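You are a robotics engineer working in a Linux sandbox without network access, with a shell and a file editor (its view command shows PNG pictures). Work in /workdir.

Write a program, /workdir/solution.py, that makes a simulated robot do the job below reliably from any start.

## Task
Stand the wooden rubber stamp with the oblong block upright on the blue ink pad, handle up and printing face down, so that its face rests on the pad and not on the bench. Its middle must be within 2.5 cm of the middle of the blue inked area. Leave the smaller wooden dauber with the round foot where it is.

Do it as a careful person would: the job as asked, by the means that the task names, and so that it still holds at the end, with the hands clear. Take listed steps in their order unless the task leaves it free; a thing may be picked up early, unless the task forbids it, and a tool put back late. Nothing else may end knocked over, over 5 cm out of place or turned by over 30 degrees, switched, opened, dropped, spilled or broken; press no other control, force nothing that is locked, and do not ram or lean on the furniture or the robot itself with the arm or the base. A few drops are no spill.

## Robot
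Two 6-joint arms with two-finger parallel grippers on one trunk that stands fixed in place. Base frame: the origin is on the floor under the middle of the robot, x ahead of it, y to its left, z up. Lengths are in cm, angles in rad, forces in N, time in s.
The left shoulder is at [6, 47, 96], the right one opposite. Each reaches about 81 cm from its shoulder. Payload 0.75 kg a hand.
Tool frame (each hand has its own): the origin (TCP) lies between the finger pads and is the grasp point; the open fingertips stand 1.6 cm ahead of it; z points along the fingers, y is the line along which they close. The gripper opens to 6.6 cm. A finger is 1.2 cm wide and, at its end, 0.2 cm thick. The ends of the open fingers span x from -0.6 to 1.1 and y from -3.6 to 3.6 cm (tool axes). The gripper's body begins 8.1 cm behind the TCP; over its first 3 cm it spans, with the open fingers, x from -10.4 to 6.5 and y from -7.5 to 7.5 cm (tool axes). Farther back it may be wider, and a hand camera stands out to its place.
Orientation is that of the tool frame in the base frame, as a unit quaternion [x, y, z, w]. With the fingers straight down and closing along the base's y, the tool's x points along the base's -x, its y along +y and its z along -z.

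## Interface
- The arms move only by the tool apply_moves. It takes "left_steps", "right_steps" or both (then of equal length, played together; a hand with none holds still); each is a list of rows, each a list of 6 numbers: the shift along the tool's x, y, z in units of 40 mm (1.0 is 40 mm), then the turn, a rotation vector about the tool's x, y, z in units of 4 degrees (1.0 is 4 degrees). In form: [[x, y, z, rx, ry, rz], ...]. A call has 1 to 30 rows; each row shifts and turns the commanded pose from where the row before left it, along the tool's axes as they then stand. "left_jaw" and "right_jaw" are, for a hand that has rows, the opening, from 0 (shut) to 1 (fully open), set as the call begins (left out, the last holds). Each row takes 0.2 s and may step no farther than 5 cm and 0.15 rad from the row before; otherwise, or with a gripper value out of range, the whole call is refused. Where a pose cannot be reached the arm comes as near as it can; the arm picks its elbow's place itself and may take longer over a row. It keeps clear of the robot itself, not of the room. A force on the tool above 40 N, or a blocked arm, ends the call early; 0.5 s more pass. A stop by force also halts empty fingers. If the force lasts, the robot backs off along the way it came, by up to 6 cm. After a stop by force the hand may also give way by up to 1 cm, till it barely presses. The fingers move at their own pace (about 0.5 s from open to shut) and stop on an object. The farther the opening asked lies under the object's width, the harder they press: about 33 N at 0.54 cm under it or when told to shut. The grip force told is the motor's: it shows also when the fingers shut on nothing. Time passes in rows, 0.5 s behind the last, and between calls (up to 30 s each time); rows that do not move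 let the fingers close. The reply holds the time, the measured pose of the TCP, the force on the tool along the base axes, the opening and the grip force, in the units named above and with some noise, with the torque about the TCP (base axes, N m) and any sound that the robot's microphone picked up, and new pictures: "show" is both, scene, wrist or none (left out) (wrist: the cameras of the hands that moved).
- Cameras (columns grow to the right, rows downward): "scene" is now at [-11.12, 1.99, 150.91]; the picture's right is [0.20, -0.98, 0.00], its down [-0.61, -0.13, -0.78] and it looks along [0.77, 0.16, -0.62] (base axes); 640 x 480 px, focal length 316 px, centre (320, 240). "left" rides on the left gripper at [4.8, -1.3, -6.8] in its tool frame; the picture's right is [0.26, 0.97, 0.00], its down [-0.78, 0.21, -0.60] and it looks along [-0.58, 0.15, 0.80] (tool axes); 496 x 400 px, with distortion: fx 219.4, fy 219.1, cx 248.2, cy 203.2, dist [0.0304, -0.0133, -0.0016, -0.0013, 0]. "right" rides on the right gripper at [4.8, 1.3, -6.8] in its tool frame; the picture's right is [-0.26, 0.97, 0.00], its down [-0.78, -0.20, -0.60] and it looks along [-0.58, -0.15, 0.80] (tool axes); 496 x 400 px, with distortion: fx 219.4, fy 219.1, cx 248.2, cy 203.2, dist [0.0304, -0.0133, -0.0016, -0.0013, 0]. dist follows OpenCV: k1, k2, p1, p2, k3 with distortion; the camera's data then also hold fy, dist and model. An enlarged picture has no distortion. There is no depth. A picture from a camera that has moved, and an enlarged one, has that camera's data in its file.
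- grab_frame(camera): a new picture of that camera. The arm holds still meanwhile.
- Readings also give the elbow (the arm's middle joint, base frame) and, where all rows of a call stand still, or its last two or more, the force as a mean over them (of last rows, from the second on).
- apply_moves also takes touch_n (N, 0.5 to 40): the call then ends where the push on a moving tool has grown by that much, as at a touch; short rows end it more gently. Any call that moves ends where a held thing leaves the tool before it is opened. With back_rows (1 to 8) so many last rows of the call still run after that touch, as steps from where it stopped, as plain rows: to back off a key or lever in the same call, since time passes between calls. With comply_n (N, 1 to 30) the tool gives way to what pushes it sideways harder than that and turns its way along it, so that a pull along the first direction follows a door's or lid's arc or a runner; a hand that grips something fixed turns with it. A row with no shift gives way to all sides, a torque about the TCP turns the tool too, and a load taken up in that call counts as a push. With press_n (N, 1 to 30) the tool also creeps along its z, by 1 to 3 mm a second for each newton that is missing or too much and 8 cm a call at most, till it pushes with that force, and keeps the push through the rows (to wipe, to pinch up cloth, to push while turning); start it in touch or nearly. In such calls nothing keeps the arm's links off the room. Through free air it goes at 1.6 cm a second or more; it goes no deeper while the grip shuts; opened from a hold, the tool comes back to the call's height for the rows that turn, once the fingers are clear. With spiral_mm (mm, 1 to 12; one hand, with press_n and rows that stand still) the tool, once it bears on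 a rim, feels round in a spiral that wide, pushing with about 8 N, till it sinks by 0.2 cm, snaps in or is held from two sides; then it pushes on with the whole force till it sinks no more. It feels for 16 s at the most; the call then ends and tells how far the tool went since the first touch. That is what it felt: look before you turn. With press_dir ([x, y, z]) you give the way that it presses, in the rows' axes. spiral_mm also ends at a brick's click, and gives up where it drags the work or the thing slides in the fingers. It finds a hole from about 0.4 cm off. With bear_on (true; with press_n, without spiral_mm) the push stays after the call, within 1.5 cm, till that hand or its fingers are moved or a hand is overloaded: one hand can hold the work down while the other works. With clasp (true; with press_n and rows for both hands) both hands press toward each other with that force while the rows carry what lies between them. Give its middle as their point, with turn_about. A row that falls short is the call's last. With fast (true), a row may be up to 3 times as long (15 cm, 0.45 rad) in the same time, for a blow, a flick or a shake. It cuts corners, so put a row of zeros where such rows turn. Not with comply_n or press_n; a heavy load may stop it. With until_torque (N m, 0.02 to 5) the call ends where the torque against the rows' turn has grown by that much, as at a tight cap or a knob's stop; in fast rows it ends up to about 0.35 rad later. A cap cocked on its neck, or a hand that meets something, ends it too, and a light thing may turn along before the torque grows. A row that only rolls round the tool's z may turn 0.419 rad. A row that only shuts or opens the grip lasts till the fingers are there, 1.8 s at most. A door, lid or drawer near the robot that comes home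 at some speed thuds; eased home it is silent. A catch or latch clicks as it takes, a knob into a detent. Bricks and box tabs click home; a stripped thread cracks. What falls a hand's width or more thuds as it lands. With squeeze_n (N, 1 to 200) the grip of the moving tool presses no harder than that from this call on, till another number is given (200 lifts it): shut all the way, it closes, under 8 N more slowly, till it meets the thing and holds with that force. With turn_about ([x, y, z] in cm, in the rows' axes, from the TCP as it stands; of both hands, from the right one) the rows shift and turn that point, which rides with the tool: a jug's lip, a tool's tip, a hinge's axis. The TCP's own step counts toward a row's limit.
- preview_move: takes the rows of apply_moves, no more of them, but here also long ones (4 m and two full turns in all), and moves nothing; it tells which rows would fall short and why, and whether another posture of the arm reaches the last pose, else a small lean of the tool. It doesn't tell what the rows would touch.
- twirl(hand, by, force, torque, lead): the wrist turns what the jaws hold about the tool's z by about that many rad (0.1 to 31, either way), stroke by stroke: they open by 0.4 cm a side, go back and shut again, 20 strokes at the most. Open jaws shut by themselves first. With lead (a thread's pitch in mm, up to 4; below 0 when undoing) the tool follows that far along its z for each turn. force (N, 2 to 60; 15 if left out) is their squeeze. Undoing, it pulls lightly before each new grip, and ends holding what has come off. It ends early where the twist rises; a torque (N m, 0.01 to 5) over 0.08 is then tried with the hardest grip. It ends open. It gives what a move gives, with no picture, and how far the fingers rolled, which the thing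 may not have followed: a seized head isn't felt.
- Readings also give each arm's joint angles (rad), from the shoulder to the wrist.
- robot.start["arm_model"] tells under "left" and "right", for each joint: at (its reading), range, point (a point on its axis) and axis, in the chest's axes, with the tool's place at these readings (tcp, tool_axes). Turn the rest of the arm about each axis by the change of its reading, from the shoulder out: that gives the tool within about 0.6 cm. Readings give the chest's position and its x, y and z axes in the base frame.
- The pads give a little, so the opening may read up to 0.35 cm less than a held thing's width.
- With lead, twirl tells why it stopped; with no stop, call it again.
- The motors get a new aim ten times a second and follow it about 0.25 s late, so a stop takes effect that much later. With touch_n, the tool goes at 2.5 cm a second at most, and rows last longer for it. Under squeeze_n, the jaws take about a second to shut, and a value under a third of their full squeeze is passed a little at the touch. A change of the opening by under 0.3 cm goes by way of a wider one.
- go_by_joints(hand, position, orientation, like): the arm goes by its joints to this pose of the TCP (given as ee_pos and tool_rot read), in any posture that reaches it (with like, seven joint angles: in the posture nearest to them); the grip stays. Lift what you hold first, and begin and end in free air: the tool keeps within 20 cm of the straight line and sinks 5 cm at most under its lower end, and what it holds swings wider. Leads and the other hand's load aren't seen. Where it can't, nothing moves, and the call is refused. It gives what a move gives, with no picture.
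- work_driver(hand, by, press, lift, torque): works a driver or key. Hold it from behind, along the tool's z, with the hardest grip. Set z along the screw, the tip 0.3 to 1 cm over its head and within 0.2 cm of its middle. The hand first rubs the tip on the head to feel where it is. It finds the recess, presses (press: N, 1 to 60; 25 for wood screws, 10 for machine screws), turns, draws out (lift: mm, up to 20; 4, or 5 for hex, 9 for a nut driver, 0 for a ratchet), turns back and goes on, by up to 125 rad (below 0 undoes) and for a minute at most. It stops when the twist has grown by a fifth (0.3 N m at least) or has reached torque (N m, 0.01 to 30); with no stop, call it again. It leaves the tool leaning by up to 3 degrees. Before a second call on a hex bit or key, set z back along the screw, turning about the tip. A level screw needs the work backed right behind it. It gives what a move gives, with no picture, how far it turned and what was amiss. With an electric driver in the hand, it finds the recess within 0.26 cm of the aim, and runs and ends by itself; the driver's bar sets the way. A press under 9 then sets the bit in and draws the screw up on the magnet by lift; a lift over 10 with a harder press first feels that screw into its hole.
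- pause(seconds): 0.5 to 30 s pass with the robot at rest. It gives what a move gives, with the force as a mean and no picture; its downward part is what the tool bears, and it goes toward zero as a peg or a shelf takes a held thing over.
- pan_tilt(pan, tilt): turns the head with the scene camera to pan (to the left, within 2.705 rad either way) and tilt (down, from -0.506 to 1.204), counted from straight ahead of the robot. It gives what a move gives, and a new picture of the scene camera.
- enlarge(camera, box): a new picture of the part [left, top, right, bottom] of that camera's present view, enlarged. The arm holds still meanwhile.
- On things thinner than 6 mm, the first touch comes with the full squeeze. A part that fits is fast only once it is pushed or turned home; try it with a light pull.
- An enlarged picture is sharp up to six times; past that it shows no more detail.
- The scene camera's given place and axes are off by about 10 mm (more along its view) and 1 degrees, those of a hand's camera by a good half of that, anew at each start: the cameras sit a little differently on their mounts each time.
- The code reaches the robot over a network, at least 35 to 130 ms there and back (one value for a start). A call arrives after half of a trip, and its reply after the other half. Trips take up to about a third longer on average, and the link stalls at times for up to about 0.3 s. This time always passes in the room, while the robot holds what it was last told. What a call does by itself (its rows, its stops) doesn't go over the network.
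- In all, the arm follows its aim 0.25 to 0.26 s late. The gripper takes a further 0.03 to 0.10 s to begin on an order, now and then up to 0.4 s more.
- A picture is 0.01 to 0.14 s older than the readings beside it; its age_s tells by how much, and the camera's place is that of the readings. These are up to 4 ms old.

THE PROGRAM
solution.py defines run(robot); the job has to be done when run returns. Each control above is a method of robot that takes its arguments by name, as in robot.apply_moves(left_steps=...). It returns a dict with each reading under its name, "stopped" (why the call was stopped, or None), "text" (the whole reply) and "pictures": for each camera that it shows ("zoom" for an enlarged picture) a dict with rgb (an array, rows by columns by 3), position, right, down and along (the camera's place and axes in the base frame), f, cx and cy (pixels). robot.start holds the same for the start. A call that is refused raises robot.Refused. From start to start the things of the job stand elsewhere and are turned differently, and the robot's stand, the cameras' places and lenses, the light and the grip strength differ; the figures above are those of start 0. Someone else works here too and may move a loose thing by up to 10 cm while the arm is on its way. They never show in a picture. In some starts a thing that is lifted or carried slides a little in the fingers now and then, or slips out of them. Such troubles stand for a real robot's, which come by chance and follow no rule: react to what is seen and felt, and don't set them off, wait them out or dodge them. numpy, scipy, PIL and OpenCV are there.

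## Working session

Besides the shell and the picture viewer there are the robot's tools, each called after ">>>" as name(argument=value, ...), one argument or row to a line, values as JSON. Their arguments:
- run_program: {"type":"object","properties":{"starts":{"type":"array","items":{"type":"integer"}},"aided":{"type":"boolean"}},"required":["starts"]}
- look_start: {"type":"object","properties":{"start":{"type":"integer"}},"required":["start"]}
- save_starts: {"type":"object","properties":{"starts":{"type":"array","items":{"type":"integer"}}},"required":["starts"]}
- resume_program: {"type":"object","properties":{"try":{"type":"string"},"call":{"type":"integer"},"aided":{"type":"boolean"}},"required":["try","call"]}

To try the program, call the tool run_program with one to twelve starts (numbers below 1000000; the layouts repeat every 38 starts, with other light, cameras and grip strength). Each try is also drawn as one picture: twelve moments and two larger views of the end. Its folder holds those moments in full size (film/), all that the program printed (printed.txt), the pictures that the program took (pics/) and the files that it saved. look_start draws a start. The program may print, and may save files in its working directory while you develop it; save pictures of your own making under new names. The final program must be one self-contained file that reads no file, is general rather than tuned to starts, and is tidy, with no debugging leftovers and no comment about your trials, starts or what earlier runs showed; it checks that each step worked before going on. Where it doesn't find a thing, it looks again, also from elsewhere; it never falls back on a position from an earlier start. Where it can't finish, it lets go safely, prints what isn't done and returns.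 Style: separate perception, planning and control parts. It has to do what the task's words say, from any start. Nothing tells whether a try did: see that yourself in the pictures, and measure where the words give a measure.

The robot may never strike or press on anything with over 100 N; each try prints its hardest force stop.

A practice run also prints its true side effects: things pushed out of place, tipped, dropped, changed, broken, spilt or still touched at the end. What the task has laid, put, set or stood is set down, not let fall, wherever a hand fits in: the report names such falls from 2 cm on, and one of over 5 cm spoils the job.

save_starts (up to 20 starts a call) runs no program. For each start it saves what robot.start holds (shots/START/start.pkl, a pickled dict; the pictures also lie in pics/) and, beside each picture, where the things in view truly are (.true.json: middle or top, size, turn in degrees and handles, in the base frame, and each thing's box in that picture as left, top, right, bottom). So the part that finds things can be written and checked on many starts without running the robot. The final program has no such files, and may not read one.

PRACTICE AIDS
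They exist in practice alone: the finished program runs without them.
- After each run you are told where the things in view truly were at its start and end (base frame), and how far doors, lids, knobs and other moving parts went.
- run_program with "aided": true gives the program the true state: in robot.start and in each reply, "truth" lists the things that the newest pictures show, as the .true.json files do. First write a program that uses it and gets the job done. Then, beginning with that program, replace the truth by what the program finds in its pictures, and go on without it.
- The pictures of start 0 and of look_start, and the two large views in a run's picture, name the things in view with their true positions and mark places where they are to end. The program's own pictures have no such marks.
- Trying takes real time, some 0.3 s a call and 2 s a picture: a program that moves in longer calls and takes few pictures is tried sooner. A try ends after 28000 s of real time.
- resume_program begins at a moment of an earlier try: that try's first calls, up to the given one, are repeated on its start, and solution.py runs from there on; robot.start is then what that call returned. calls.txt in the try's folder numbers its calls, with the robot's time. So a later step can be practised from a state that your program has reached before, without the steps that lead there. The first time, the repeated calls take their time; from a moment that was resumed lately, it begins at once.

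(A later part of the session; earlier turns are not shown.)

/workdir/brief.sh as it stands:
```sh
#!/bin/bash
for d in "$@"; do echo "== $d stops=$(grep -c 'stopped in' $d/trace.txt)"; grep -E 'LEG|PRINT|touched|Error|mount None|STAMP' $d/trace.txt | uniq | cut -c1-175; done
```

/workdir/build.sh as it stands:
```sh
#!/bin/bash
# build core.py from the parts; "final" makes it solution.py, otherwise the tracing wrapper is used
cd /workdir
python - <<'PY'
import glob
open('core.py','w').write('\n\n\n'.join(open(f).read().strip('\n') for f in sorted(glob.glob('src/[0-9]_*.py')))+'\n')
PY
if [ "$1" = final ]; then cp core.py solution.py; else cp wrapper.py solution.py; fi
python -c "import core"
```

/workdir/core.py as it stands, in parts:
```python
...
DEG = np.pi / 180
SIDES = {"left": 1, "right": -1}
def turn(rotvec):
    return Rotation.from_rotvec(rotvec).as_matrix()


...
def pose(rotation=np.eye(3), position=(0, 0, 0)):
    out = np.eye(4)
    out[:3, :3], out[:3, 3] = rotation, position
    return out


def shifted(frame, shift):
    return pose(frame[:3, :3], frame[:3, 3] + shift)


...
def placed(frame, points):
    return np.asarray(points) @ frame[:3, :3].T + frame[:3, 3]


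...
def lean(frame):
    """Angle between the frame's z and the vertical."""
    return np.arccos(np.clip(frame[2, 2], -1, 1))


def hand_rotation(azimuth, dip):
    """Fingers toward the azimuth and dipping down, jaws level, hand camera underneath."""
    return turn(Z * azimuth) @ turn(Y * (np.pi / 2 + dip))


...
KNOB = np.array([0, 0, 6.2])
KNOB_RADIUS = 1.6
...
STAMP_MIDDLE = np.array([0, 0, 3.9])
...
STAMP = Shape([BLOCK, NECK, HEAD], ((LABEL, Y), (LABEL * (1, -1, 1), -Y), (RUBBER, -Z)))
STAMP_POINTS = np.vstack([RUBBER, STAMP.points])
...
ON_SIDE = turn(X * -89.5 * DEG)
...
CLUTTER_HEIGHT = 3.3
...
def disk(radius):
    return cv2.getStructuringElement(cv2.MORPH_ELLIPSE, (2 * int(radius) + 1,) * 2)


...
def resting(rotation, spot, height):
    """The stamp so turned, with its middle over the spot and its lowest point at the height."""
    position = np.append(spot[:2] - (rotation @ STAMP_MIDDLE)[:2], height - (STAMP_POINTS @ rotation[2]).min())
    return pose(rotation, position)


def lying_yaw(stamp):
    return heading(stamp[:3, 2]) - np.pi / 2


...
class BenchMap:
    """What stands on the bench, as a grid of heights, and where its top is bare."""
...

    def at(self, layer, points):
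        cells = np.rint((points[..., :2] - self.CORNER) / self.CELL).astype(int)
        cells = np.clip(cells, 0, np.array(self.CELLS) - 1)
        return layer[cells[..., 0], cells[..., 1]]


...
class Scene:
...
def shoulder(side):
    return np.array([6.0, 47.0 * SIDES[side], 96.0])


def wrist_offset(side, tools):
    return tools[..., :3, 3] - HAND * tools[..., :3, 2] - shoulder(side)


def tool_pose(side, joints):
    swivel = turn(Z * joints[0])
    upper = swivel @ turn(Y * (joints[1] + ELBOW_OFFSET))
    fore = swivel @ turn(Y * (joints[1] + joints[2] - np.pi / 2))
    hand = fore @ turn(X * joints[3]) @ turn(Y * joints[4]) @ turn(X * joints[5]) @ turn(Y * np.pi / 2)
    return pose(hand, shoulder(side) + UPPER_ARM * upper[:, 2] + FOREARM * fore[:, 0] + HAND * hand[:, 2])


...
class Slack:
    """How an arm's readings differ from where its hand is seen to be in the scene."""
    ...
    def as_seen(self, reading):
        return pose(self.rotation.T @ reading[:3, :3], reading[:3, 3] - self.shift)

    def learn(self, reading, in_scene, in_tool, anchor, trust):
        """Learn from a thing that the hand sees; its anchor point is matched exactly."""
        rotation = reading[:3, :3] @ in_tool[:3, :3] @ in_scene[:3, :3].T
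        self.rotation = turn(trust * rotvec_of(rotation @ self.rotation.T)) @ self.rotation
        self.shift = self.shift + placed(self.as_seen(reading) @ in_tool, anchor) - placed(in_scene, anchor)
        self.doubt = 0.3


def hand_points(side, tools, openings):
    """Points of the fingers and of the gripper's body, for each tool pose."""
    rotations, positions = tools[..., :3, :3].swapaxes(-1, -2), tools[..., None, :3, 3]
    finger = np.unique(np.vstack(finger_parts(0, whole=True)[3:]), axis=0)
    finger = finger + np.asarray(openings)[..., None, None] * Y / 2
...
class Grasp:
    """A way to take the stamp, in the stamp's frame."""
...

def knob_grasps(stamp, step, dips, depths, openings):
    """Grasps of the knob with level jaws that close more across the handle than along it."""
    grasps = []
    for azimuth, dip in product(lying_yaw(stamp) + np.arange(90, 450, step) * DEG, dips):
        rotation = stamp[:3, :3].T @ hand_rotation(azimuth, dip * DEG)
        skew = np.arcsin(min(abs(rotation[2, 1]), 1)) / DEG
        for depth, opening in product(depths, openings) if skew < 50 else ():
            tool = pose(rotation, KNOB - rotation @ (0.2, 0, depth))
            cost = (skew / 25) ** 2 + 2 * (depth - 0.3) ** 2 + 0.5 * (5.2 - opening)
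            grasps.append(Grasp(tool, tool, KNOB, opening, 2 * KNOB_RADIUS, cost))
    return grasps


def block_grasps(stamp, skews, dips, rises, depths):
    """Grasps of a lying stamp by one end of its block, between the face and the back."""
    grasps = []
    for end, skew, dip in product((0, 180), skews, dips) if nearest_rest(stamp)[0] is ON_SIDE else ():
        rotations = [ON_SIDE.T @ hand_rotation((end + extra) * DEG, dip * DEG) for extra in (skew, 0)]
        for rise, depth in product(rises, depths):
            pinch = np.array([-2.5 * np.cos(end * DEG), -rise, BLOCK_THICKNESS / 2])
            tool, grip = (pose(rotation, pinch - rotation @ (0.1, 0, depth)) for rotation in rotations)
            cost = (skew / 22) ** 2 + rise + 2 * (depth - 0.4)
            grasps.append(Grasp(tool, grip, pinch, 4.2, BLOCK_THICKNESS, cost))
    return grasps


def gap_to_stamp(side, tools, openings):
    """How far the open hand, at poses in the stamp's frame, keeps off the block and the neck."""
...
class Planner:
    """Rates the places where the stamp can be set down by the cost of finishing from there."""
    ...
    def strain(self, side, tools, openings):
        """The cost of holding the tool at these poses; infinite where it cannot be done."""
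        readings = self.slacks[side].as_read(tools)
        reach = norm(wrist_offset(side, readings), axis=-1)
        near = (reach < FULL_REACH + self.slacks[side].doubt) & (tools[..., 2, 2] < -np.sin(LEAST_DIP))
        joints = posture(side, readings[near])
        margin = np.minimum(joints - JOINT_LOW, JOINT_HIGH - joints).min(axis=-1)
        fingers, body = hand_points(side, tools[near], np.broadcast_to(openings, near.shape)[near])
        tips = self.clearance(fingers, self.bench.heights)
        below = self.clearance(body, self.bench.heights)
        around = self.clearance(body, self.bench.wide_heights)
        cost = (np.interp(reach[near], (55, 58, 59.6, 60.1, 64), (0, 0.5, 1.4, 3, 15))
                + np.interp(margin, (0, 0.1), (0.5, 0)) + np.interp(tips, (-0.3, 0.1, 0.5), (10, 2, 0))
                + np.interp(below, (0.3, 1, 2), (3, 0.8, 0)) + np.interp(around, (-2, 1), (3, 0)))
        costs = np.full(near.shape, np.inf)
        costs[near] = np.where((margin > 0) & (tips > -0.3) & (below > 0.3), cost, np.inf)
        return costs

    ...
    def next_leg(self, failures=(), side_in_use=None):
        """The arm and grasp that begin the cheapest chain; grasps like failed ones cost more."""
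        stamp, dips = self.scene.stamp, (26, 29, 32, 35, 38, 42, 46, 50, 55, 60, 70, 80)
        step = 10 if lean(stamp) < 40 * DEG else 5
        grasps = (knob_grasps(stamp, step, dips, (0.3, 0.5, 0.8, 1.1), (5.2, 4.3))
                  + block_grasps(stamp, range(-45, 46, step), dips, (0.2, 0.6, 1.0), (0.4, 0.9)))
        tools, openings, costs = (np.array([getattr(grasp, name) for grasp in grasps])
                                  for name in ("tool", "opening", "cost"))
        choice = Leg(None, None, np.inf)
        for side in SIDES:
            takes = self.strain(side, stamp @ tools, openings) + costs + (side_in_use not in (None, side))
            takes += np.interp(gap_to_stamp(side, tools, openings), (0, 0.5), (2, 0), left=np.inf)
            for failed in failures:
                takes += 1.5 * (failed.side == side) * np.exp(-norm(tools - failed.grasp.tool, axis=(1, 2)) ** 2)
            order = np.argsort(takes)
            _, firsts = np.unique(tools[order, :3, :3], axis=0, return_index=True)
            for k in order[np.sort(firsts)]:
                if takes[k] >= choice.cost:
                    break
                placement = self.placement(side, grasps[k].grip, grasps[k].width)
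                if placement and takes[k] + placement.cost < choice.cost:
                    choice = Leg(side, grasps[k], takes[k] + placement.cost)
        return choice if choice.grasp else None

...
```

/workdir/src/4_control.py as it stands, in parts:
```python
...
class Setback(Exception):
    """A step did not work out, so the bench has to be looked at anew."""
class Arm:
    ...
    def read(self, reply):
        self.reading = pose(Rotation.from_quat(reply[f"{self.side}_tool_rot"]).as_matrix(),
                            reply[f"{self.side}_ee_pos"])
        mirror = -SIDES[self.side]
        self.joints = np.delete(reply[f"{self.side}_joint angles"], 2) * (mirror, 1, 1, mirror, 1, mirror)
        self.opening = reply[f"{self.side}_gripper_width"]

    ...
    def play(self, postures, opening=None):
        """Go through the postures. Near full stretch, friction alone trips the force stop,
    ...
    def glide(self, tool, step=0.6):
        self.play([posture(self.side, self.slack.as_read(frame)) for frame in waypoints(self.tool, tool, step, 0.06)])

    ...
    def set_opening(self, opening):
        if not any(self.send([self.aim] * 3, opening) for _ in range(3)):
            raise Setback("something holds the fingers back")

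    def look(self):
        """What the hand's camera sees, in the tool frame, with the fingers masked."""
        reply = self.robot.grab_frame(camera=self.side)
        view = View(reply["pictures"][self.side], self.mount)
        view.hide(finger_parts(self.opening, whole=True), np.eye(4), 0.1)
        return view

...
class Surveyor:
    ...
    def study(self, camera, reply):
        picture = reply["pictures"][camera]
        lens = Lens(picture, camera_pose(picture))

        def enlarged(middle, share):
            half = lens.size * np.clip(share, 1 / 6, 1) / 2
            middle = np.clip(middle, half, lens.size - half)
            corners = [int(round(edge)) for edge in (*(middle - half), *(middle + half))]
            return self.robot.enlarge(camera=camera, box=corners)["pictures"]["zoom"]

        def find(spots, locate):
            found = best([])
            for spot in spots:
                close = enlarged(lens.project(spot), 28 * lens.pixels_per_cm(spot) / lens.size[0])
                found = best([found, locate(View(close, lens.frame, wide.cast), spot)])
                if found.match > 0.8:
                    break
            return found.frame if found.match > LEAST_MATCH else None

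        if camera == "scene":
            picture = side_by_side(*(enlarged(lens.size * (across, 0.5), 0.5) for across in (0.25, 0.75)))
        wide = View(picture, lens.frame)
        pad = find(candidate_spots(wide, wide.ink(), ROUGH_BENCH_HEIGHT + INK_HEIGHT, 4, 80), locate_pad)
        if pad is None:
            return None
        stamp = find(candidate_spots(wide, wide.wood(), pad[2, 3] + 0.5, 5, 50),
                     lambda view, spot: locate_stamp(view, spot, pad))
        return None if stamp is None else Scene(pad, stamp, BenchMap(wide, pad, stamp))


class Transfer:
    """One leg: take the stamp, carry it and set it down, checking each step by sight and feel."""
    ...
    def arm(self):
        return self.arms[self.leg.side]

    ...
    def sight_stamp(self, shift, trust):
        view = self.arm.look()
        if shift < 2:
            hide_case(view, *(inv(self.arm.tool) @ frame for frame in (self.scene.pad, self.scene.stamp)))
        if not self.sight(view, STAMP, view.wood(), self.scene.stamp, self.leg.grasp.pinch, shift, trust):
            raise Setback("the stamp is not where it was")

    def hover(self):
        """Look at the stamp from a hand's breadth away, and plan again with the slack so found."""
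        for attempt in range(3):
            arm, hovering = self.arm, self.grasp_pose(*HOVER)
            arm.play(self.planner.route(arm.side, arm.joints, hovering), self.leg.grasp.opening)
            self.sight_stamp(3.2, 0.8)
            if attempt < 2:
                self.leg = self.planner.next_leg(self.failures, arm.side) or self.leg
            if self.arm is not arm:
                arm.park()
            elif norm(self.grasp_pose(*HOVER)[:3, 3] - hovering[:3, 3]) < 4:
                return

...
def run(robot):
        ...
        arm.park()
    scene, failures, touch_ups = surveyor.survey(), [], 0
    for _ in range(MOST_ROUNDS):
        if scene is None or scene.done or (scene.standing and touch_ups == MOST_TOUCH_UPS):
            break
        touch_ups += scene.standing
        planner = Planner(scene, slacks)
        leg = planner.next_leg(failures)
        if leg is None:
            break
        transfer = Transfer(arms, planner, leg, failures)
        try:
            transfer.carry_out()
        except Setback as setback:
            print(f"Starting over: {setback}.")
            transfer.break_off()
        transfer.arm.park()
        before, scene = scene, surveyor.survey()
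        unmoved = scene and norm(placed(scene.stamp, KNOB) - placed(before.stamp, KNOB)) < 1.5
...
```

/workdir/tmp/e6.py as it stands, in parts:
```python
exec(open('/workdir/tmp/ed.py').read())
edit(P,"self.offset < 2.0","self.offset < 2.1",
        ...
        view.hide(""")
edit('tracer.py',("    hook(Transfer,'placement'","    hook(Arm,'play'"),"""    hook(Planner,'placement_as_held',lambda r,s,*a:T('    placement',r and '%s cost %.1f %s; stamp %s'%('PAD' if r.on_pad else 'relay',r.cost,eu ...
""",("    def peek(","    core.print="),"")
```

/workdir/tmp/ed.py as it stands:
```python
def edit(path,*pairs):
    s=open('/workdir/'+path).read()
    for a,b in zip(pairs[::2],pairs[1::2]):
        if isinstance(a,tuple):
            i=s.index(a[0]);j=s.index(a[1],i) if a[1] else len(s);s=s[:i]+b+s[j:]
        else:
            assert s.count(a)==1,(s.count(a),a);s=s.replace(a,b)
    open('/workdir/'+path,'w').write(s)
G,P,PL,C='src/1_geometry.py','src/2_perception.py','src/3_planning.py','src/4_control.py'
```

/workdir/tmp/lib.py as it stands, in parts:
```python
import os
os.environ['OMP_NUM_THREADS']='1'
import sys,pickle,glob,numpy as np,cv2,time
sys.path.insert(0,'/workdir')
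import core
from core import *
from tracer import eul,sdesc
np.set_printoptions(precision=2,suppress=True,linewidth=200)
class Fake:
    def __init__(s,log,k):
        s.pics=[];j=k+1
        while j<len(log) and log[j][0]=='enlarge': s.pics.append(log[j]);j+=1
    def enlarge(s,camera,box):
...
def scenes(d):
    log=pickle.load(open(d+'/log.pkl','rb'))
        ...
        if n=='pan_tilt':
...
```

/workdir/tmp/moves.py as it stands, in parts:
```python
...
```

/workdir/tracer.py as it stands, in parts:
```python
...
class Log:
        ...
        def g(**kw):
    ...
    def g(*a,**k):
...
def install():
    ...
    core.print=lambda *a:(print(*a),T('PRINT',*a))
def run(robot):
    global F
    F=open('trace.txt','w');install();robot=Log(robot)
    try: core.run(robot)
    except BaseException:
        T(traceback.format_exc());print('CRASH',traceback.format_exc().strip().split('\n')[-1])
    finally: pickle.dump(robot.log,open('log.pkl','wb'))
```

```bash
cd /workdir && python - <<'E'
exec(open('/workdir/tmp/ed.py').read())
edit(PL,'''        self.doubt = 0.3
''','''        self.doubt = 0.3

    def borrow(self, other):
        """Most of the shift is the head's error, so the other arm's is a fair guess."""
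        if self.doubt > 2.5:
            self.shift, self.doubt = other.shift, 2.5
''',
"(55, 58, 59.6, 60.1, 64), (0, 0.5, 1.4, 3, 15))","(55, 58, 59.6, 60.1, 70), (0, 0.5, 1.4, 3, 35))",
"(26, 29, 32,","(23, 26, 29, 32,",
"(0.2, 0.6, 1.0), (0.4, 0.9))","(0.2, 0.6, 1.0, 1.3), (0.4, 0.9, 1.3))",
"cost = (skew / 22) ** 2 + rise + 2 * (depth - 0.4)","cost = (skew / 22) ** 2 + max(rise, rise ** 4) + 4 * (depth - 0.4) ** 2")
edit(C,'''            self.sight_stamp(3.2, 0.8)
''','''            self.sight_stamp(3.2, 0.8)
            for other in self.arms.values():
                other.slack.borrow(arm.slack)
''','''        if leg is None:
            break
''','''        if leg is None:  # The head may have misjudged the distance, so let a hand go and look.
            for slack in slacks.values():
                slack.doubt = min(slack.doubt + 2, 8)
            continue
''')
E
./build.sh; cat > tmp/feas2.py <<'E'
exec(open('/workdir/tmp/lib.py').read())
from multiprocessing import Pool
D={}
for d in sorted(glob.glob('runs/0*/log.pkl')): D[int(d.split('start')[1].split('/')[0])%38]=d[:-8]
def one(n):
    d=D[n];k,sc,ts,tp=next(scenes(d));rng=np.random.default_rng(n)
    sl={s:Slack() for s in SIDES}
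    for s in sl.values(): s.shift=np.array(tp['top'])-sc.pad[:3,3]+(0.6,0,0);s.doubt=0.3
    pl=Planner(sc,sl);b=sc.bench;st=sc.stamp;out=[]
    for _ in range(200):
        a=rng.uniform(0,2*np.pi);mv=rng.uniform(6,10)*np.array([np.cos(a),np.sin(a),0])
        sc.stamp=resting(turn(Z*lying_yaw(st))@ON_SIDE,placed(st,STAMP_MIDDLE)+mv,b.level)
        P=placed(sc.stamp,STAMP_POINTS)
        if b.at(b.heights,P).max()>b.level+0.1 or b.at(b.inland,P).min()<0.5: continue
        t=np.array(ts['centre'])+mv;dist=min(norm(t-shoulder(s)) for s in SIDES)
        l=pl.next_leg();out.append((n,t,dist,l.cost if l else np.inf))
        if len(out)==16: break
    return out
R=sum(Pool(2).map(one,sorted(D),1),[])
c=np.array([r[3] for r in R]);print(len(D),len(R),np.percentile(np.minimum(c,99),[25,50,75,90,95]),np.isinf(c).mean())
for r in R:
    if r[3]>18: print('%d %s dist %.1f cost %.1f'%r)
E
time python tmp/feas2.py
```

```text
38 543 [ 2.01  5.06  7.85 11.41 16.52] 0.029465930018416207
9 [68.18 -5.14 86.6 ] dist 75.5 cost inf
18 [77.21 -2.56 86.6 ] dist 84.5 cost inf
18 [77.08 -6.25 86.6 ] dist 82.5 cost inf
18 [74.88 -2.95 86.6 ] dist 82.3 cost inf
18 [74.84 -4.1  86.6 ] dist 81.7 cost 22.6
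18 [73.37  3.31 86.6 ] dist 80.8 cost inf
18 [74.87  0.95 86.6 ] dist 83.4 cost inf
19 [68.67 -8.8  86.8 ] dist 74.0 cost inf
19 [67.55 -8.92 86.8 ] dist 73.0 cost inf
27 [69.44 -2.48 86.6 ] dist 78.1 cost 23.8
27 [69.85 -3.38 86.6 ] dist 77.9 cost inf
27 [66.92 -2.01 86.6 ] dist 76.3 cost 20.1
27 [68.92 -2.97 86.6 ] dist 77.4 cost 27.7
27 [69.29 -3.18 86.6 ] dist 77.5 cost inf
27 [68.99 -3.42 86.6 ] dist 77.2 cost inf
27 [69.25 -2.72 86.6 ] dist 77.8 cost 24.8
27 [68.84 -3.24 86.6 ] dist 77.2 cost inf
27 [68.58 -3.08 86.6 ] dist 77.0 cost inf
27 [67.96 -2.69 86.6 ] dist 76.7 cost 21.9
27 [69.81 -0.27 86.6 ] dist 79.6 cost 22.6
27 [70.61 -2.83 86.6 ] dist 78.8 cost 28.3
27 [67.53 -3.5  86.6 ] dist 75.9 cost inf
27 [70.29 -2.32 86.6 ] dist 78.9 cost 24.3
32 [67.6 -3.9 86.6] dist 75.8 cost inf
37 [75.   0.4 86.6] dist 83.8 cost inf
real	2m36.271s
user	4m43.650s
sys	0m7.625s
```

```bash
cd /workdir && grep -n "borrow\|doubt" core.py && cat > tmp/feas3.py <<'E'
exec(open('/workdir/tmp/lib.py').read())
D={}
for d in sorted(glob.glob('runs/0*/log.pkl')): D[int(d.split('start')[1].split('/')[0])%38]=d[:-8]
ims=[]
for n,t in ((9,(68.18,-5.14)),(19,(67.55,-8.92)),(27,(67.53,-3.5)),(32,(67.6,-3.9))):
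    k,sc,ts,tp=next(scenes(D[n]));b=sc.bench;st=sc.stamp
    mv=np.r_[np.array(t)-ts['centre'][:2],0]
    sc.stamp=resting(turn(Z*lying_yaw(st))@ON_SIDE,placed(st,STAMP_MIDDLE)+mv,b.level)
    h=np.clip((b.heights-b.level)*60,0,255);im=np.dstack([h,h,np.where(b.inland>0,h,128)]).astype(np.uint8).copy()
    for s,c in ((st,(0,255,0)),(sc.stamp,(0,160,255))):
        for p in STAMP.parts: cv2.fillConvexPoly(im,cv2.convexHull(np.rint((placed(s,p)[:,:2]-b.CORNER)/b.CELL)[:,::-1].astype(np.int32)),c)
    ims.append(cv2.resize(im[40:260,100:360][::-1,::-1],None,fx=1.5,fy=1.5))
cv2.imwrite('tmp/a.png',np.hstack(ims))
E
python tmp/feas3.py
```

```text
678:        self.doubt = 4.0
694:        self.doubt = 0.3
696:    def borrow(self, other):
698:        if self.doubt > 2.5:
699:            self.shift, self.doubt = other.shift, 2.5
786:        near = (reach < FULL_REACH + self.slacks[side].doubt) & (tools[..., 2, 2] < -np.sin(LEAST_DIP))
1173:                other.slack.borrow(arm.slack)
1302:                slack.doubt = min(slack.doubt + 2, 8)
```

View /workdir/tmp/a.png

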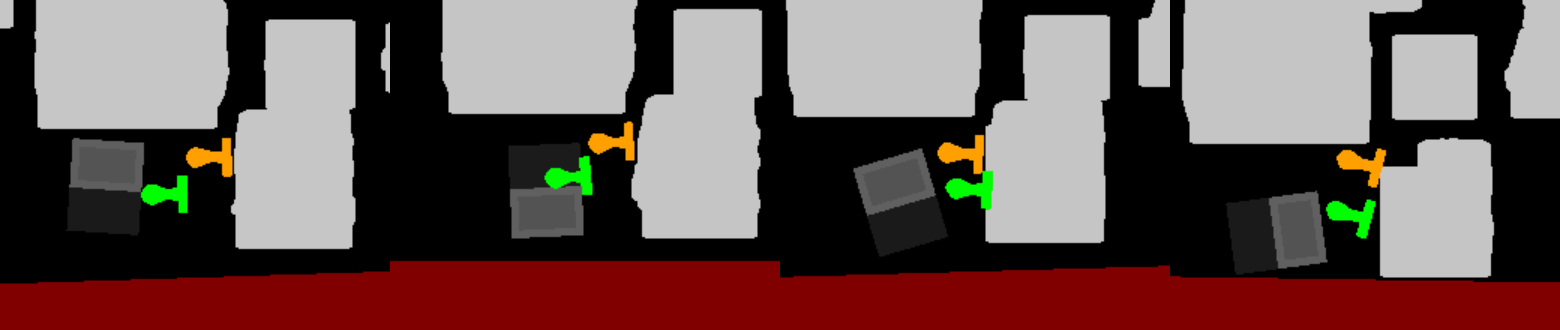

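```bash
cd /workdir && python - <<'E'
exec(open('/workdir/tmp/ed.py').read())
edit(PL,"(0.3, 0.5, 0.8, 1.1), (5.2, 4.3))","(0.3, 0.5, 0.8, 1.1), (5.2, 4.3, 3.8))",
"(0, 0.5), (2, 0), left=np.inf)","(-0.5, 0, 0.5), (12, 2, 0), left=np.inf)",
"2 * (depth - 0.3) ** 2 + 0.5 * (5.2 - opening)","2 * (depth - 0.3) ** 2 + 0.7 * (5.2 - opening) ** 4")
E
./build.sh; sed -i 's/sorted(D),1)/[int(a) for a in sys.argv[1:]] or sorted(D),1)/' tmp/feas2.py; time python tmp/feas2.py 9 19 27 32
```

```text
38 59 [ 6.77  9.21 23.19 99.   99.  ] 0.13559322033898305
9 [68.18 -5.14 86.6 ] dist 75.5 cost inf
19 [68.67 -8.8  86.8 ] dist 74.0 cost inf
19 [67.55 -8.92 86.8 ] dist 73.0 cost inf
27 [69.44 -2.48 86.6 ] dist 78.1 cost 23.8
27 [69.85 -3.38 86.6 ] dist 77.9 cost inf
27 [66.92 -2.01 86.6 ] dist 76.3 cost 20.1
27 [68.92 -2.97 86.6 ] dist 77.4 cost 27.7
27 [69.29 -3.18 86.6 ] dist 77.5 cost 33.8
27 [68.99 -3.42 86.6 ] dist 77.2 cost inf
27 [69.25 -2.72 86.6 ] dist 77.8 cost 24.8
27 [68.84 -3.24 86.6 ] dist 77.2 cost inf
27 [68.58 -3.08 86.6 ] dist 77.0 cost 31.8
27 [67.96 -2.69 86.6 ] dist 76.7 cost 21.9
27 [69.81 -0.27 86.6 ] dist 79.6 cost 22.6
27 [70.61 -2.83 86.6 ] dist 78.8 cost 28.3
27 [67.53 -3.5  86.6 ] dist 75.9 cost inf
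27 [70.29 -2.32 86.6 ] dist 78.9 cost 24.3
32 [67.6 -3.9 86.6] dist 75.8 cost inf
real	0m18.928s
user	0m31.033s
sys	0m1.537s
```

```bash
cd /workdir && cat > tmp/feas4.py <<'E'
exec(open('/workdir/tmp/lib.py').read())
D={}
for d in sorted(glob.glob('runs/0*/log.pkl')): D[int(d.split('start')[1].split('/')[0])%38]=d[:-8]
for n,t in ((9,(68.18,-5.14)),(19,(67.55,-8.92)),(27,(67.53,-3.5)),(32,(67.6,-3.9))):
    k,sc,ts,tp=next(scenes(D[n]));b=sc.bench;st=sc.stamp
    mv=np.r_[np.array(t)-ts['centre'][:2],0];sh=np.array(tp['top'])-sc.pad[:3,3]+(0.6,0,0)
    st=resting(turn(Z*lying_yaw(st))@ON_SIDE,placed(st,STAMP_MIDDLE)+mv,b.level)
    print(n,t)
    for name,rises,rolls,mskew in (('now',(0,),(0,),50),('rise',(0,0.5),(0,),50),('roll',(0,),(-30,-15,0,15,30),50),('skew',(0,),(0,),90),('both',(0,0.5),(-30,-15,0,15,30),50)):
        G=[]
        for az,dip,roll in product(range(-90,91,5),range(23,60,3),rolls):
            R=hand_rotation(az*DEG,dip*DEG)@turn(Z*roll*DEG)
            if abs(R[:,1]@st[:3,2])>np.sin(mskew*DEG): continue
            for depth,op,rise in product((0.5,1.1),(4.3,3.8),rises): G.append((pose(R,placed(st,KNOB)+rise*Z-R@(0.2,0,depth)),op,(az,dip,roll,depth,op,rise)))
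        T=np.array([g[0] for g in G]);O=np.array([g[1] for g in G]);res=[]
        for side in SIDES:
            R=T.copy();R[:,:3,3]+=sh;reach=norm(wrist_offset(side,R),axis=-1);f,bd=hand_points(side,T,O)
            cl=lambda p:(p[...,2]-b.at(b.heights,p)).min(-1)
            M=np.c_[60.1-reach,cl(f),cl(bd)-0.3,gap_to_stamp(side,inv(st)@T,O)];k=M.min(1).argmax();res.append('%s %s %s'%(side[0],G[k][2],M[k]))
        print('  ',name,*res)
E
python tmp/feas4.py
```

```text
9 (68.18, -5.14)
   now l (-40, 23, 0, 1.1, 4.3, 0) [-1.07  0.98 -0.97  0.1 ] r (45, 38, 0, 1.1, 4.3, 0) [-0.91 -0.53 -1.44 -0.22]
   rise l (-40, 23, 0, 1.1, 4.3, 0.5) [-1.06  1.48 -0.47  0.34] r (45, 38, 0, 1.1, 4.3, 0.5) [-0.94 -0.03 -0.94  0.07]
   roll l (-40, 23, 0, 1.1, 4.3, 0) [-1.07  0.98 -0.97  0.1 ] r (25, 38, -30, 1.1, 4.3, 0) [-0.91  0.08 -0.93  0.64]
   skew l (-40, 23, 0, 1.1, 4.3, 0) [-1.07  0.98 -0.97  0.1 ] r (15, 29, 0, 1.1, 4.3, 0) [-0.05  0.95  0.15  0.13]
   both l (-40, 23, 30, 1.1, 4.3, 0.5) [-1.05 -0.07 -0.8   0.4 ] r (30, 38, -15, 1.1, 4.3, 0.5) [-0.7   0.97 -0.85  0.31]
19 (67.55, -8.92)
   now l (-40, 23, 0, 1.1, 4.3, 0) [-2.85  0.73 -2.57  0.2 ] r (45, 44, 0, 1.1, 4.3, 0) [ 0.23  0.09 -0.49  0.15]
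   rise l (-40, 23, 0, 1.1, 4.3, 0.5) [-2.84  1.23 -2.07  0.42] r (45, 44, 0, 1.1, 4.3, 0.5) [0.19 0.59 0.01 0.19]
   roll l (-40, 23, -30, 1.1, 4.3, 0) [-2.84 -1.02 -1.61  0.18] r (20, 44, -30, 1.1, 3.8, 0) [0.17 0.24 0.16 0.37]
   skew l (-40, 23, 0, 1.1, 4.3, 0) [-2.85  0.73 -2.57  0.2 ] r (10, 32, 0, 0.5, 3.8, 0) [1.37 0.63 0.41 0.42]
   both l (-40, 23, -30, 1.1, 4.3, 0.5) [-2.83 -0.52 -1.11  0.46] r (25, 44, -30, 1.1, 4.3, 0.5) [0.43 0.65 0.39 0.78]
27 (67.53, -3.5)
   now l (-50, 29, 0, 1.1, 4.3, 0) [-1.28  0.22 -1.25  0.29] r (40, 38, 0, 1.1, 4.3, 0) [-1.05 -0.53 -1.44 -0.28]
   rise l (-45, 29, 0, 1.1, 4.3, 0.5) [-0.94  0.72 -0.95  0.33] r (40, 38, 0, 1.1, 4.3, 0.5) [-1.09 -0.03 -0.94  0.07]
   roll l (-50, 29, 0, 1.1, 4.3, 0) [-1.28  0.22 -1.25  0.29] r (20, 29, -30, 1.1, 4.3, 0) [ 0.01  0.   -0.16  0.38]
   skew l (-30, 26, 0, 1.1, 4.3, 0) [-0.43  0.1  -0.86 -0.39] r (15, 26, 0, 1.1, 4.3, 0) [-0.15 -0.1  -0.41 -0.04]
   both l (-35, 29, 15, 1.1, 4.3, 0.5) [-0.77  0.23 -0.85  0.02] r (20, 29, -30, 1.1, 4.3, 0.5) [-0.    0.5   0.34  0.56]
32 (67.6, -3.9)
   now l (-60, 26, 0, 1.1, 4.3, 0) [-2.3   0.43 -1.81  0.21] r (25, 35, 0, 1.1, 4.3, 0) [-0.47 -0.85  1.17 -0.28]
   rise l (-60, 23, 0, 1.1, 4.3, 0.5) [-1.89  0.55 -1.87  0.44] r (30, 35, 0, 1.1, 4.3, 0.5) [-0.23 -0.35  1.67 -0.12]
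   roll l (-55, 26, 30, 1.1, 4.3, 0) [-1.55 -1.28 -1.54  0.6 ] r (20, 32, -15, 1.1, 3.8, 0) [-0.31 -0.14  0.38 -0.18]
   skew l (-25, 23, 0, 1.1, 4.3, 0) [-0.69  0.05 -0.97 -0.48] r (10, 26, 0, 1.1, 3.8, 0) [-0.74  0.96 -0.41 -0.63]
   both l (-40, 29, 30, 1.1, 4.3, 0.5) [-1.05  0.5  -1.06 -0.03] r (20, 29, -15, 1.1, 3.8, 0.5) [ 0.24  0.08  0.3  -0.14]
```

```bash
cd /workdir && python - <<'E'
exec(open('/workdir/tmp/ed.py').read())
edit(PL,('def knob_grasps(','def block_grasps('),'''def knob_grasps(stamp, step, dips, depths, openings, rolls=(0,)):
    """Grasps of the knob with jaws that close more across the handle than along it."""
    grasps = []
    for azimuth, dip, roll in product(lying_yaw(stamp) + np.arange(90, 450, step) * DEG, dips, rolls):
        rotation = stamp[:3, :3].T @ hand_rotation(azimuth, dip * DEG) @ turn(Z * roll * DEG)
        skew = np.arcsin(min(abs(rotation[2, 1]), 1)) / DEG
        for depth, opening in product(depths, openings) if skew < 50 else ():
            tool = pose(rotation, KNOB - rotation @ (0.2, 0, depth))
            cost = (skew / 25) ** 2 + 2 * (depth - 0.3) ** 2 + 0.7 * (5.2 - opening) ** 4 + 8 * bool(roll)
            grasps.append(Grasp(tool, tool, KNOB, opening, 2 * KNOB_RADIUS, cost))
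    return grasps


''',
"(0.3, 0.5, 0.8, 1.1), (5.2, 4.3, 3.8))\n","(0.3, 0.5, 0.8, 1.1), (5.2, 4.3))\n                  + knob_grasps(stamp, step, dips[2:8], (0.8, 1.1), (4.3, 3.8), (-30, -15, 15, 30))\n")
edit(P,'''    def at(self, layer, points):
''','''    def on_top(self, stamp, eye):
        """The stamp, slid up the line of sight if it would be inside another thing."""
        middle = placed(stamp, STAMP_MIDDLE)
        inside = self.at(self.heights, middle) > self.level + CLUTTER_HEIGHT - 0.1
        return shifted(stamp, (eye - middle) / (eye - middle)[2] * CLUTTER_HEIGHT * inside)

    def at(self, layer, points):
''')
edit(C,'''        return None if stamp is None else Scene(pad, stamp, BenchMap(wide, pad, stamp))
''','''        if stamp is None:
            return None
        bench = BenchMap(wide, pad, stamp)
        return Scene(pad, bench.on_top(stamp, lens.frame[:3, 3]), bench)
''')
edit('tracer.py',"def run(robot):",'''def scramble(robot):
    """dev only: lose or misplace the stamp once, to exercise the recovery"""
    import os
    if not os.path.exists('/workdir/scramble.txt'): return
    rng=np.random.default_rng(int(abs(sum(robot.start['left_ee_pos']))*1000))
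    mode=rng.choice(open('/workdir/scramble.txt').read().split());T('PRINT scramble',mode);left=[1]
    haul,carry,set_down=Transfer.haul,Transfer.carry,Transfer.set_down
    def drop(s):
        left.clear();s.arm.set_opening(4.5);s.arm.set_opening(0);raise Setback('TEST drop')
    def h(s,tool):
        if left and mode in('plate','way'):
            route=s.planner.route(s.leg.side,s.arm.joints,tool,s.held);b=s.scene.bench
            mids=np.array([placed(s.arm.slack.as_seen(tool_pose(s.leg.side,j))@s.held,STAMP_MIDDLE) for j in route])
            over=np.flatnonzero(b.at(cv2.erode(b.heights,disk(8)),mids)>b.level+3)
            k=rng.choice(over) if mode=='plate' and len(over) else int(rng.uniform(0.35,0.95)*len(route))
            s.arm.play(route[:k+1]);drop(s)
        return haul(s,tool)
    def sd(s,tool):
        if left and lean(tool@s.held)<0.5:
            if mode=='pad': drop(s)
            left.clear();a=rng.uniform(0,6.28);tool=shifted(tool,s.scene.pad[:3,:3]@(2.6*np.cos(a),2.0*np.sin(a),0));s.arm.glide(shifted(tool,2.5*Z))
        set_down(s,tool)
    Transfer.haul,Transfer.set_down=h,sd
def run(robot):''',"install();robot=Log(robot)","install();scramble(robot);robot=Log(robot)")
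E
./build.sh; time python tmp/feas2.py 9 19 27 32 | grep -c inf; echo off > scramble.txt
```

```text
7
real	0m22.079s
user	0m36.356s
sys	0m2.298s
```

>>> run_program(
  starts=[36],
  aided=true,
)

```text
start 36: the program ran to its end; ended at 162 s after 108 calls; force stops 0; side effects: none; picture: runs/015_start36/film.png
truly, at the start (base frame, cm): rubber stamp middle [62.0, 7.3, 86.6], turned 0.0 degrees; ink pad top [60.3, 18.3, 86.4], turned 81.0 degrees; ink pad middle [56.7, 18.9, 85.8], turned 81.0 degrees
truly, at the end (base frame, cm): rubber stamp middle [59.9, 18.4, 90.3], turned -100.0 degrees; ink pad top [60.3, 18.3, 86.4], turned 81.0 degrees; ink pad middle [56.7, 18.9, 85.8], turned 81.0 degrees
Starting over: the stamp is not where it was.
Done: the stamp stands on the pad, 0.2 cm from the middle of the ink.
```

```bash
cd /workdir && ./brief.sh runs/015_start36; python tmp/moves.py | tail -1; echo plate plate way pad off > scramble.txt
```

```text
== runs/015_start36 stops=0
PRINT scramble off
  STAMP match 0.895 mid [64.94  6.77 84.95] yaw 2 tilt 90 roll 0
  LEG left knob cost 2.4 (grasp 1.5) open 5.2 [64.76  9.24 85.47] az-58 dip46 roll-0 -> PAD [62.41 18.16 91.11] az-45 dip37 roll141 [0.4s]
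  LEG left knob cost 1.9 (grasp 0.7) open 5.2 [64.79  9.25 85.47] az-68 dip46 roll-0 -> PAD [62.42 18.17 91.13] az-42 dip41 roll153 [0.4s]
PRINT Starting over: the stamp is not where it was.
  STAMP match 0.910 mid [72.14  4.21 84.97] yaw 3 tilt 90 roll 0
  LEG left knob cost 9.8 (grasp 4.5) open 5.2 [71.45  7.   85.82] az-42 dip38 roll0 -> PAD [62.1  18.55 91.48] az-51 dip34 roll121 [0.4s]
  LEG left knob cost 6.6 (grasp 4.5) open 5.2 [71.49  6.96 85.87] az-42 dip42 roll0 -> PAD [62.1  18.59 91.44] az-52 dip32 roll123 [0.5s]
    touched at 0.02
  STAMP match 0.879 mid [64.65 19.5  88.66] yaw 78 tilt 0 roll 0
  LEG left knob cost 0.0 (grasp 0.0) open 5.2 [64.64 19.5  91.32] az-11 dip55 roll-0 -> PAD [62.83 17.9  91.31] az-8 dip55 roll-0 [0.2s]
  LEG left knob cost 0.0 (grasp 0.0) open 5.2 [64.56 19.52 91.31] az-11 dip42 roll0 -> PAD [62.75 17.91 91.3 ] az-8 dip42 roll0 [0.2s]
    touched at -0.38
  STAMP match 0.879 mid [62.76 18.13 88.62] yaw 80 tilt 0 roll 0
PRINT Done: the stamp stands on the pad, 0.2 cm from the middle of the ink.
015_start36 approach [62.   7.3 86.6] [69.1  4.7 86.6] d 7.6 dir -20  reach 69.3 -> 76.5
```

>>> run_program(
  starts=[51,54,55,57,59,50,46,67,41,43,45,47],
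  aided=true,
)

```text
start 51: the program ran to its end; ended at 275 s after 181 calls; force stops 0; side effects: none; picture: runs/016_start51/film.png
truly, at the start (base frame, cm): rubber stamp middle [67.0, -5.0, 86.8], turned 1.0 degrees; ink pad top [59.8, -2.4, 86.4], turned -77.0 degrees; ink pad middle [63.3, -1.6, 85.8], turned -77.0 degrees
truly, at the end (base frame, cm): rubber stamp middle [60.0, -2.9, 90.3], turned -66.0 degrees; ink pad top [60.0, -2.7, 86.4], turned -77.0 degrees
truly, parts that move: vice jaw slides from 0 (shut) to 80 (open) mm: -0 at the start, -0 to -0 on the way, -0 at the end; vice screw bar turns from 0 (shut) to 200 (open) degrees: -0 at the start, -0 to -0 on the way, -0 at the end
Starting over: the pad is not where it was.
Done: the stamp stands on the pad, 0.4 cm from the middle of the ink.

start 54: the program ran to its end; ended at 184 s after 117 calls; force stops 0; side effects: none; picture: runs/016_start54/film.png
truly, at the start (base frame, cm): rubber stamp middle [58.0, -13.2, 86.8], turned -4.0 degrees; ink pad top [52.1, -3.9, 86.4], turned -129.0 degrees; surface plate middle [58.4, -26.0, 86.5], turned -90.0 degrees; ink pad middle [54.9, -6.2, 85.8], turned -129.0 degrees
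truly, at the end (base frame, cm): rubber stamp middle [51.9, -4.1, 90.3], turned -108.0 degrees; ink pad top [51.7, -3.8, 86.4], turned -129.0 degrees; surface plate middle [58.4, -26.0, 86.5], turned -90.0 degrees
truly, parts that move: vice jaw slides from 0 (shut) to 80 (open) mm: -0 at the start, -0 to -0 on the way, -0 at the end; vice screw bar turns from 0 (shut) to 200 (open) degrees: -0 at the start, -0 to -0 on the way, -0 at the end
Starting over: TEST drop.
Done: the stamp stands on the pad, 0.5 cm from the middle of the ink.

start 55: the program ran to its end; ended at 134 s after 88 calls; force stops 0; side effects: none; picture: runs/016_start55/film.png
truly, at the start (base frame, cm): rubber stamp middle [57.2, -11.8, 86.6], turned 1.0 degrees; ink pad top [56.6, -2.0, 86.4], turned -99.0 degrees; surface plate middle [58.2, -31.0, 86.5], turned -90.0 degrees; ink pad middle [60.2, -2.6, 85.8], turned -99.0 degrees
truly, at the end (base frame, cm): rubber stamp middle [56.6, -2.1, 90.3], turned -83.0 degrees; ink pad top [56.6, -2.0, 86.4], turned -99.0 degrees; surface plate middle [58.2, -31.0, 86.5], turned -90.0 degrees
Starting over: TEST drop.
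Done: the stamp stands on the pad, 0.3 cm from the middle of the ink.

start 57: the program ran to its end; ended at 924 s after 549 calls; force stops 0; side effects: none; picture: runs/016_start57/film.png
truly, at the start (base frame, cm): rubber stamp middle [61.8, -1.7, 86.8], turned 4.0 degrees; ink pad top [56.3, 1.8, 86.4], turned -87.0 degrees; ink pad middle [59.9, 2.0, 85.8], turned -87.0 degrees
truly, at the end (base frame, cm): rubber stamp middle [66.8, -39.8, 88.9], turned -119.0 degrees; ink pad top [56.4, 1.9, 86.4], turned -87.0 degrees; surface plate middle [63.0, -22.3, 86.5], turned -90.0 degrees
truly, parts that move: vice jaw slides from 0 (shut) to 80 (open) mm: -0 at the start, -0 to -0 on the way, -0 at the end; vice screw bar turns from 0 (shut) to 200 (open) degrees: -0 at the start, -0 to -0 on the way, -0 at the end
Starting over: the hand does not get to the stamp.
Starting over: the stamp is not where it was.
Starting over: the pad is not where it was.
Starting over: the pad is not where it was.
Starting over: the pad is not where it was.
Starting over: the pad is not where it was.
Starting over: the pad is not where it was.
Starting over: the pad is not where it was.
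Starting over: the pad is not where it was.
Starting over: the pad is not where it was.
Starting over: the pad is not where it was.
Starting over: the pad is not where it was.
Not done: the stamp could not be stood on the middle of the ink pad.

start 59: the program ran to its end; ended at 205 s after 139 calls; force stops 0; side effects: none; picture: runs/016_start59/film.png
truly, at the start (base frame, cm): rubber stamp middle [68.0, -4.4, 87.1], turned -5.0 degrees; ink pad top [59.0, -4.7, 86.4], turned -62.0 degrees; ink pad middle [62.2, -3.0, 85.8], turned -62.0 degrees
truly, at the end (base frame, cm): rubber stamp middle [57.4, -2.6, 90.3], turned -69.0 degrees; ink pad top [57.3, -2.6, 86.4], turned -35.0 degrees
truly, parts that move: vice jaw slides from 0 (shut) to 80 (open) mm: -0 at the start, -0 to -0 on the way, -0 at the end; vice screw bar turns from 0 (shut) to 200 (open) degrees: -0 at the start, -0 to -0 on the way, -0 at the end
Starting over: TEST drop.
Done: the stamp stands on the pad, 0.4 cm from the middle of the ink.

start 50: the program ran to its end; ended at 207 s after 129 calls; force stops 0; side effects: none; picture: runs/016_start50/film.png
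truly, at the start (base frame, cm): rubber stamp middle [58.2, -10.9, 86.6], turned 0.0 degrees; ink pad top [58.1, 9.4, 86.4], turned -163.0 degrees; surface plate middle [59.2, -31.0, 86.5], turned -90.0 degrees; ink pad middle [59.2, 5.9, 85.8], turned -163.0 degrees
truly, at the end (base frame, cm): rubber stamp middle [56.9, 9.2, 90.3], turned 30.0 degrees; ink pad top [58.1, 9.4, 86.4], turned -163.0 degrees; surface plate middle [59.2, -31.0, 86.5], turned -90.0 degrees
truly, parts that move: pulse button slides from 0 (shut) to 4 (open) mm: -0 at the start, -0 to -0 on the way, -0 at the end
Starting over: TEST drop.
Done: the stamp stands on the pad, 1.1 cm from the middle of the ink.

start 46: the program ran to its end; ended at 266 s after 169 calls; force stops 0; side effects: none; picture: runs/016_start46/film.png
truly, at the start (base frame, cm): rubber stamp middle [62.0, -5.9, 86.6], turned 0.0 degrees; ink pad top [61.2, 15.4, 86.4], turned -179.0 degrees; ink pad middle [61.3, 11.8, 85.8], turned -179.0 degrees
truly, at the end (base frame, cm): rubber stamp middle [60.0, 15.2, 90.3], turned -5.0 degrees; ink pad top [61.2, 15.4, 86.4], turned -179.0 degrees; surface plate middle [63.0, -26.0, 86.5], turned -90.0 degrees
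truly, parts that move: pulse button slides from 0 (shut) to 4 (open) mm: -0 at the start, -0 to -0 on the way, -0 at the end; demagnetizer switch turns from 0 (shut) to 60 (open) degrees: 0 at the start, 0 to 0 on the way, 0 at the end
Starting over: the pad is not where it was.
Starting over: the pad is not where it was.
Done: the stamp stands on the pad, 0.8 cm from the middle of the ink.

start 67: the program ran to its end; ended at 182 s after 121 calls; force stops 0; side effects: none; picture: runs/016_start67/film.png
truly, at the start (base frame, cm): rubber stamp middle [59.3, -6.0, 86.6], turned 0.0 degrees; ink pad top [53.4, 4.3, 86.4], turned 4.0 degrees; ink pad middle [53.1, 7.9, 85.8], turned 4.0 degrees
truly, at the end (base frame, cm): rubber stamp middle [52.5, 4.0, 90.3], turned -174.0 degrees; ink pad top [53.4, 4.3, 86.4], turned 4.0 degrees; surface plate middle [60.3, -26.0, 86.5], turned -90.0 degrees
truly, parts that move: demagnetizer switch turns from 0 (shut) to 60 (open) degrees: 0 at the start, 0 to 0 on the way, 0 at the end; press ram slides from 0 (shut) to 45 (open) mm: -0 at the start, -0 to -0 on the way, -0 at the end
Starting over: TEST drop.
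Starting over: the pad is not where it was.
Done: the stamp stands on the pad, 0.6 cm from the middle of the ink.

start 41: the program ran to its end; ended at 147 s after 106 calls; force stops 0; side effects: none; picture: runs/016_start41/film.png
truly, at the start (base frame, cm): rubber stamp middle [61.2, 6.1, 86.6], turned 18.0 degrees; ink pad top [68.4, 17.5, 86.4], turned 174.0 degrees
truly, at the end (base frame, cm): rubber stamp middle [68.3, 17.8, 90.3], turned 178.0 degrees; ink pad top [68.5, 17.5, 86.4], turned 176.0 degrees
truly, parts that move: pulse button slides from 0 (shut) to 4 (open) mm: -0 at the start, -0 to -0 on the way, -0 at the end
Done: the stamp stands on the pad, 0.4 cm from the middle of the ink.

start 43: the program ran to its end; ended at 185 s after 121 calls; force stops 0; side effects: none; picture: runs/016_start43/film.png
truly, at the start (base frame, cm): rubber stamp middle [57.9, 3.6, 87.5], turned 0.0 degrees; ink pad top [59.5, 10.8, 86.4], turned 90.0 degrees; ink pad middle [55.9, 10.8, 85.8], turned 90.0 degrees; surface plate middle [59.0, -16.0, 86.5], turned -90.0 degrees
truly, at the end (base frame, cm): rubber stamp middle [59.1, 10.8, 90.3], turned -99.0 degrees; ink pad top [59.5, 10.8, 86.4], turned 90.0 degrees
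truly, parts that move: pulse button slides from 0 (shut) to 4 (open) mm: -0 at the start, -0 to -0 on the way, -0 at the end
Starting over: TEST drop.
Done: the stamp stands on the pad, 0.2 cm from the middle of the ink.

start 45: the program ran to its end; ended at 134 s after 82 calls; force stops 0; side effects: none; picture: runs/016_start45/film.png
truly, at the start (base frame, cm): rubber stamp middle [59.8, 10.5, 86.6], turned -39.0 degrees; ink pad top [59.9, 21.4, 86.4], turned 129.0 degrees; surface plate middle [59.4, -6.0, 86.5], turned -90.0 degrees; ink pad middle [57.1, 19.2, 85.8], turned 129.0 degrees
truly, at the end (base frame, cm): rubber stamp middle [59.3, 20.9, 90.3], turned -63.0 degrees; ink pad top [59.9, 21.4, 86.4], turned 129.0 degrees; ink pad middle [57.1, 19.1, 85.8], turned 129.0 degrees
Starting over: TEST drop.
Done: the stamp stands on the pad, 0.6 cm from the middle of the ink.

start 47: the program ran to its end; ended at 138 s after 92 calls; force stops 0; side effects: none; picture: runs/016_start47/film.png
truly, at the start (base frame, cm): rubber stamp middle [62.0, 2.3, 86.6], turned 0.0 degrees; ink pad top [67.3, 11.9, 86.4], turned 85.0 degrees
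truly, at the end (base frame, cm): rubber stamp middle [66.7, 11.3, 90.3], turned 77.0 degrees; ink pad top [66.4, 11.3, 86.4], turned 82.0 degrees
Starting over: TEST drop.
Done: the stamp stands on the pad, 0.8 cm from the middle of the ink.
```

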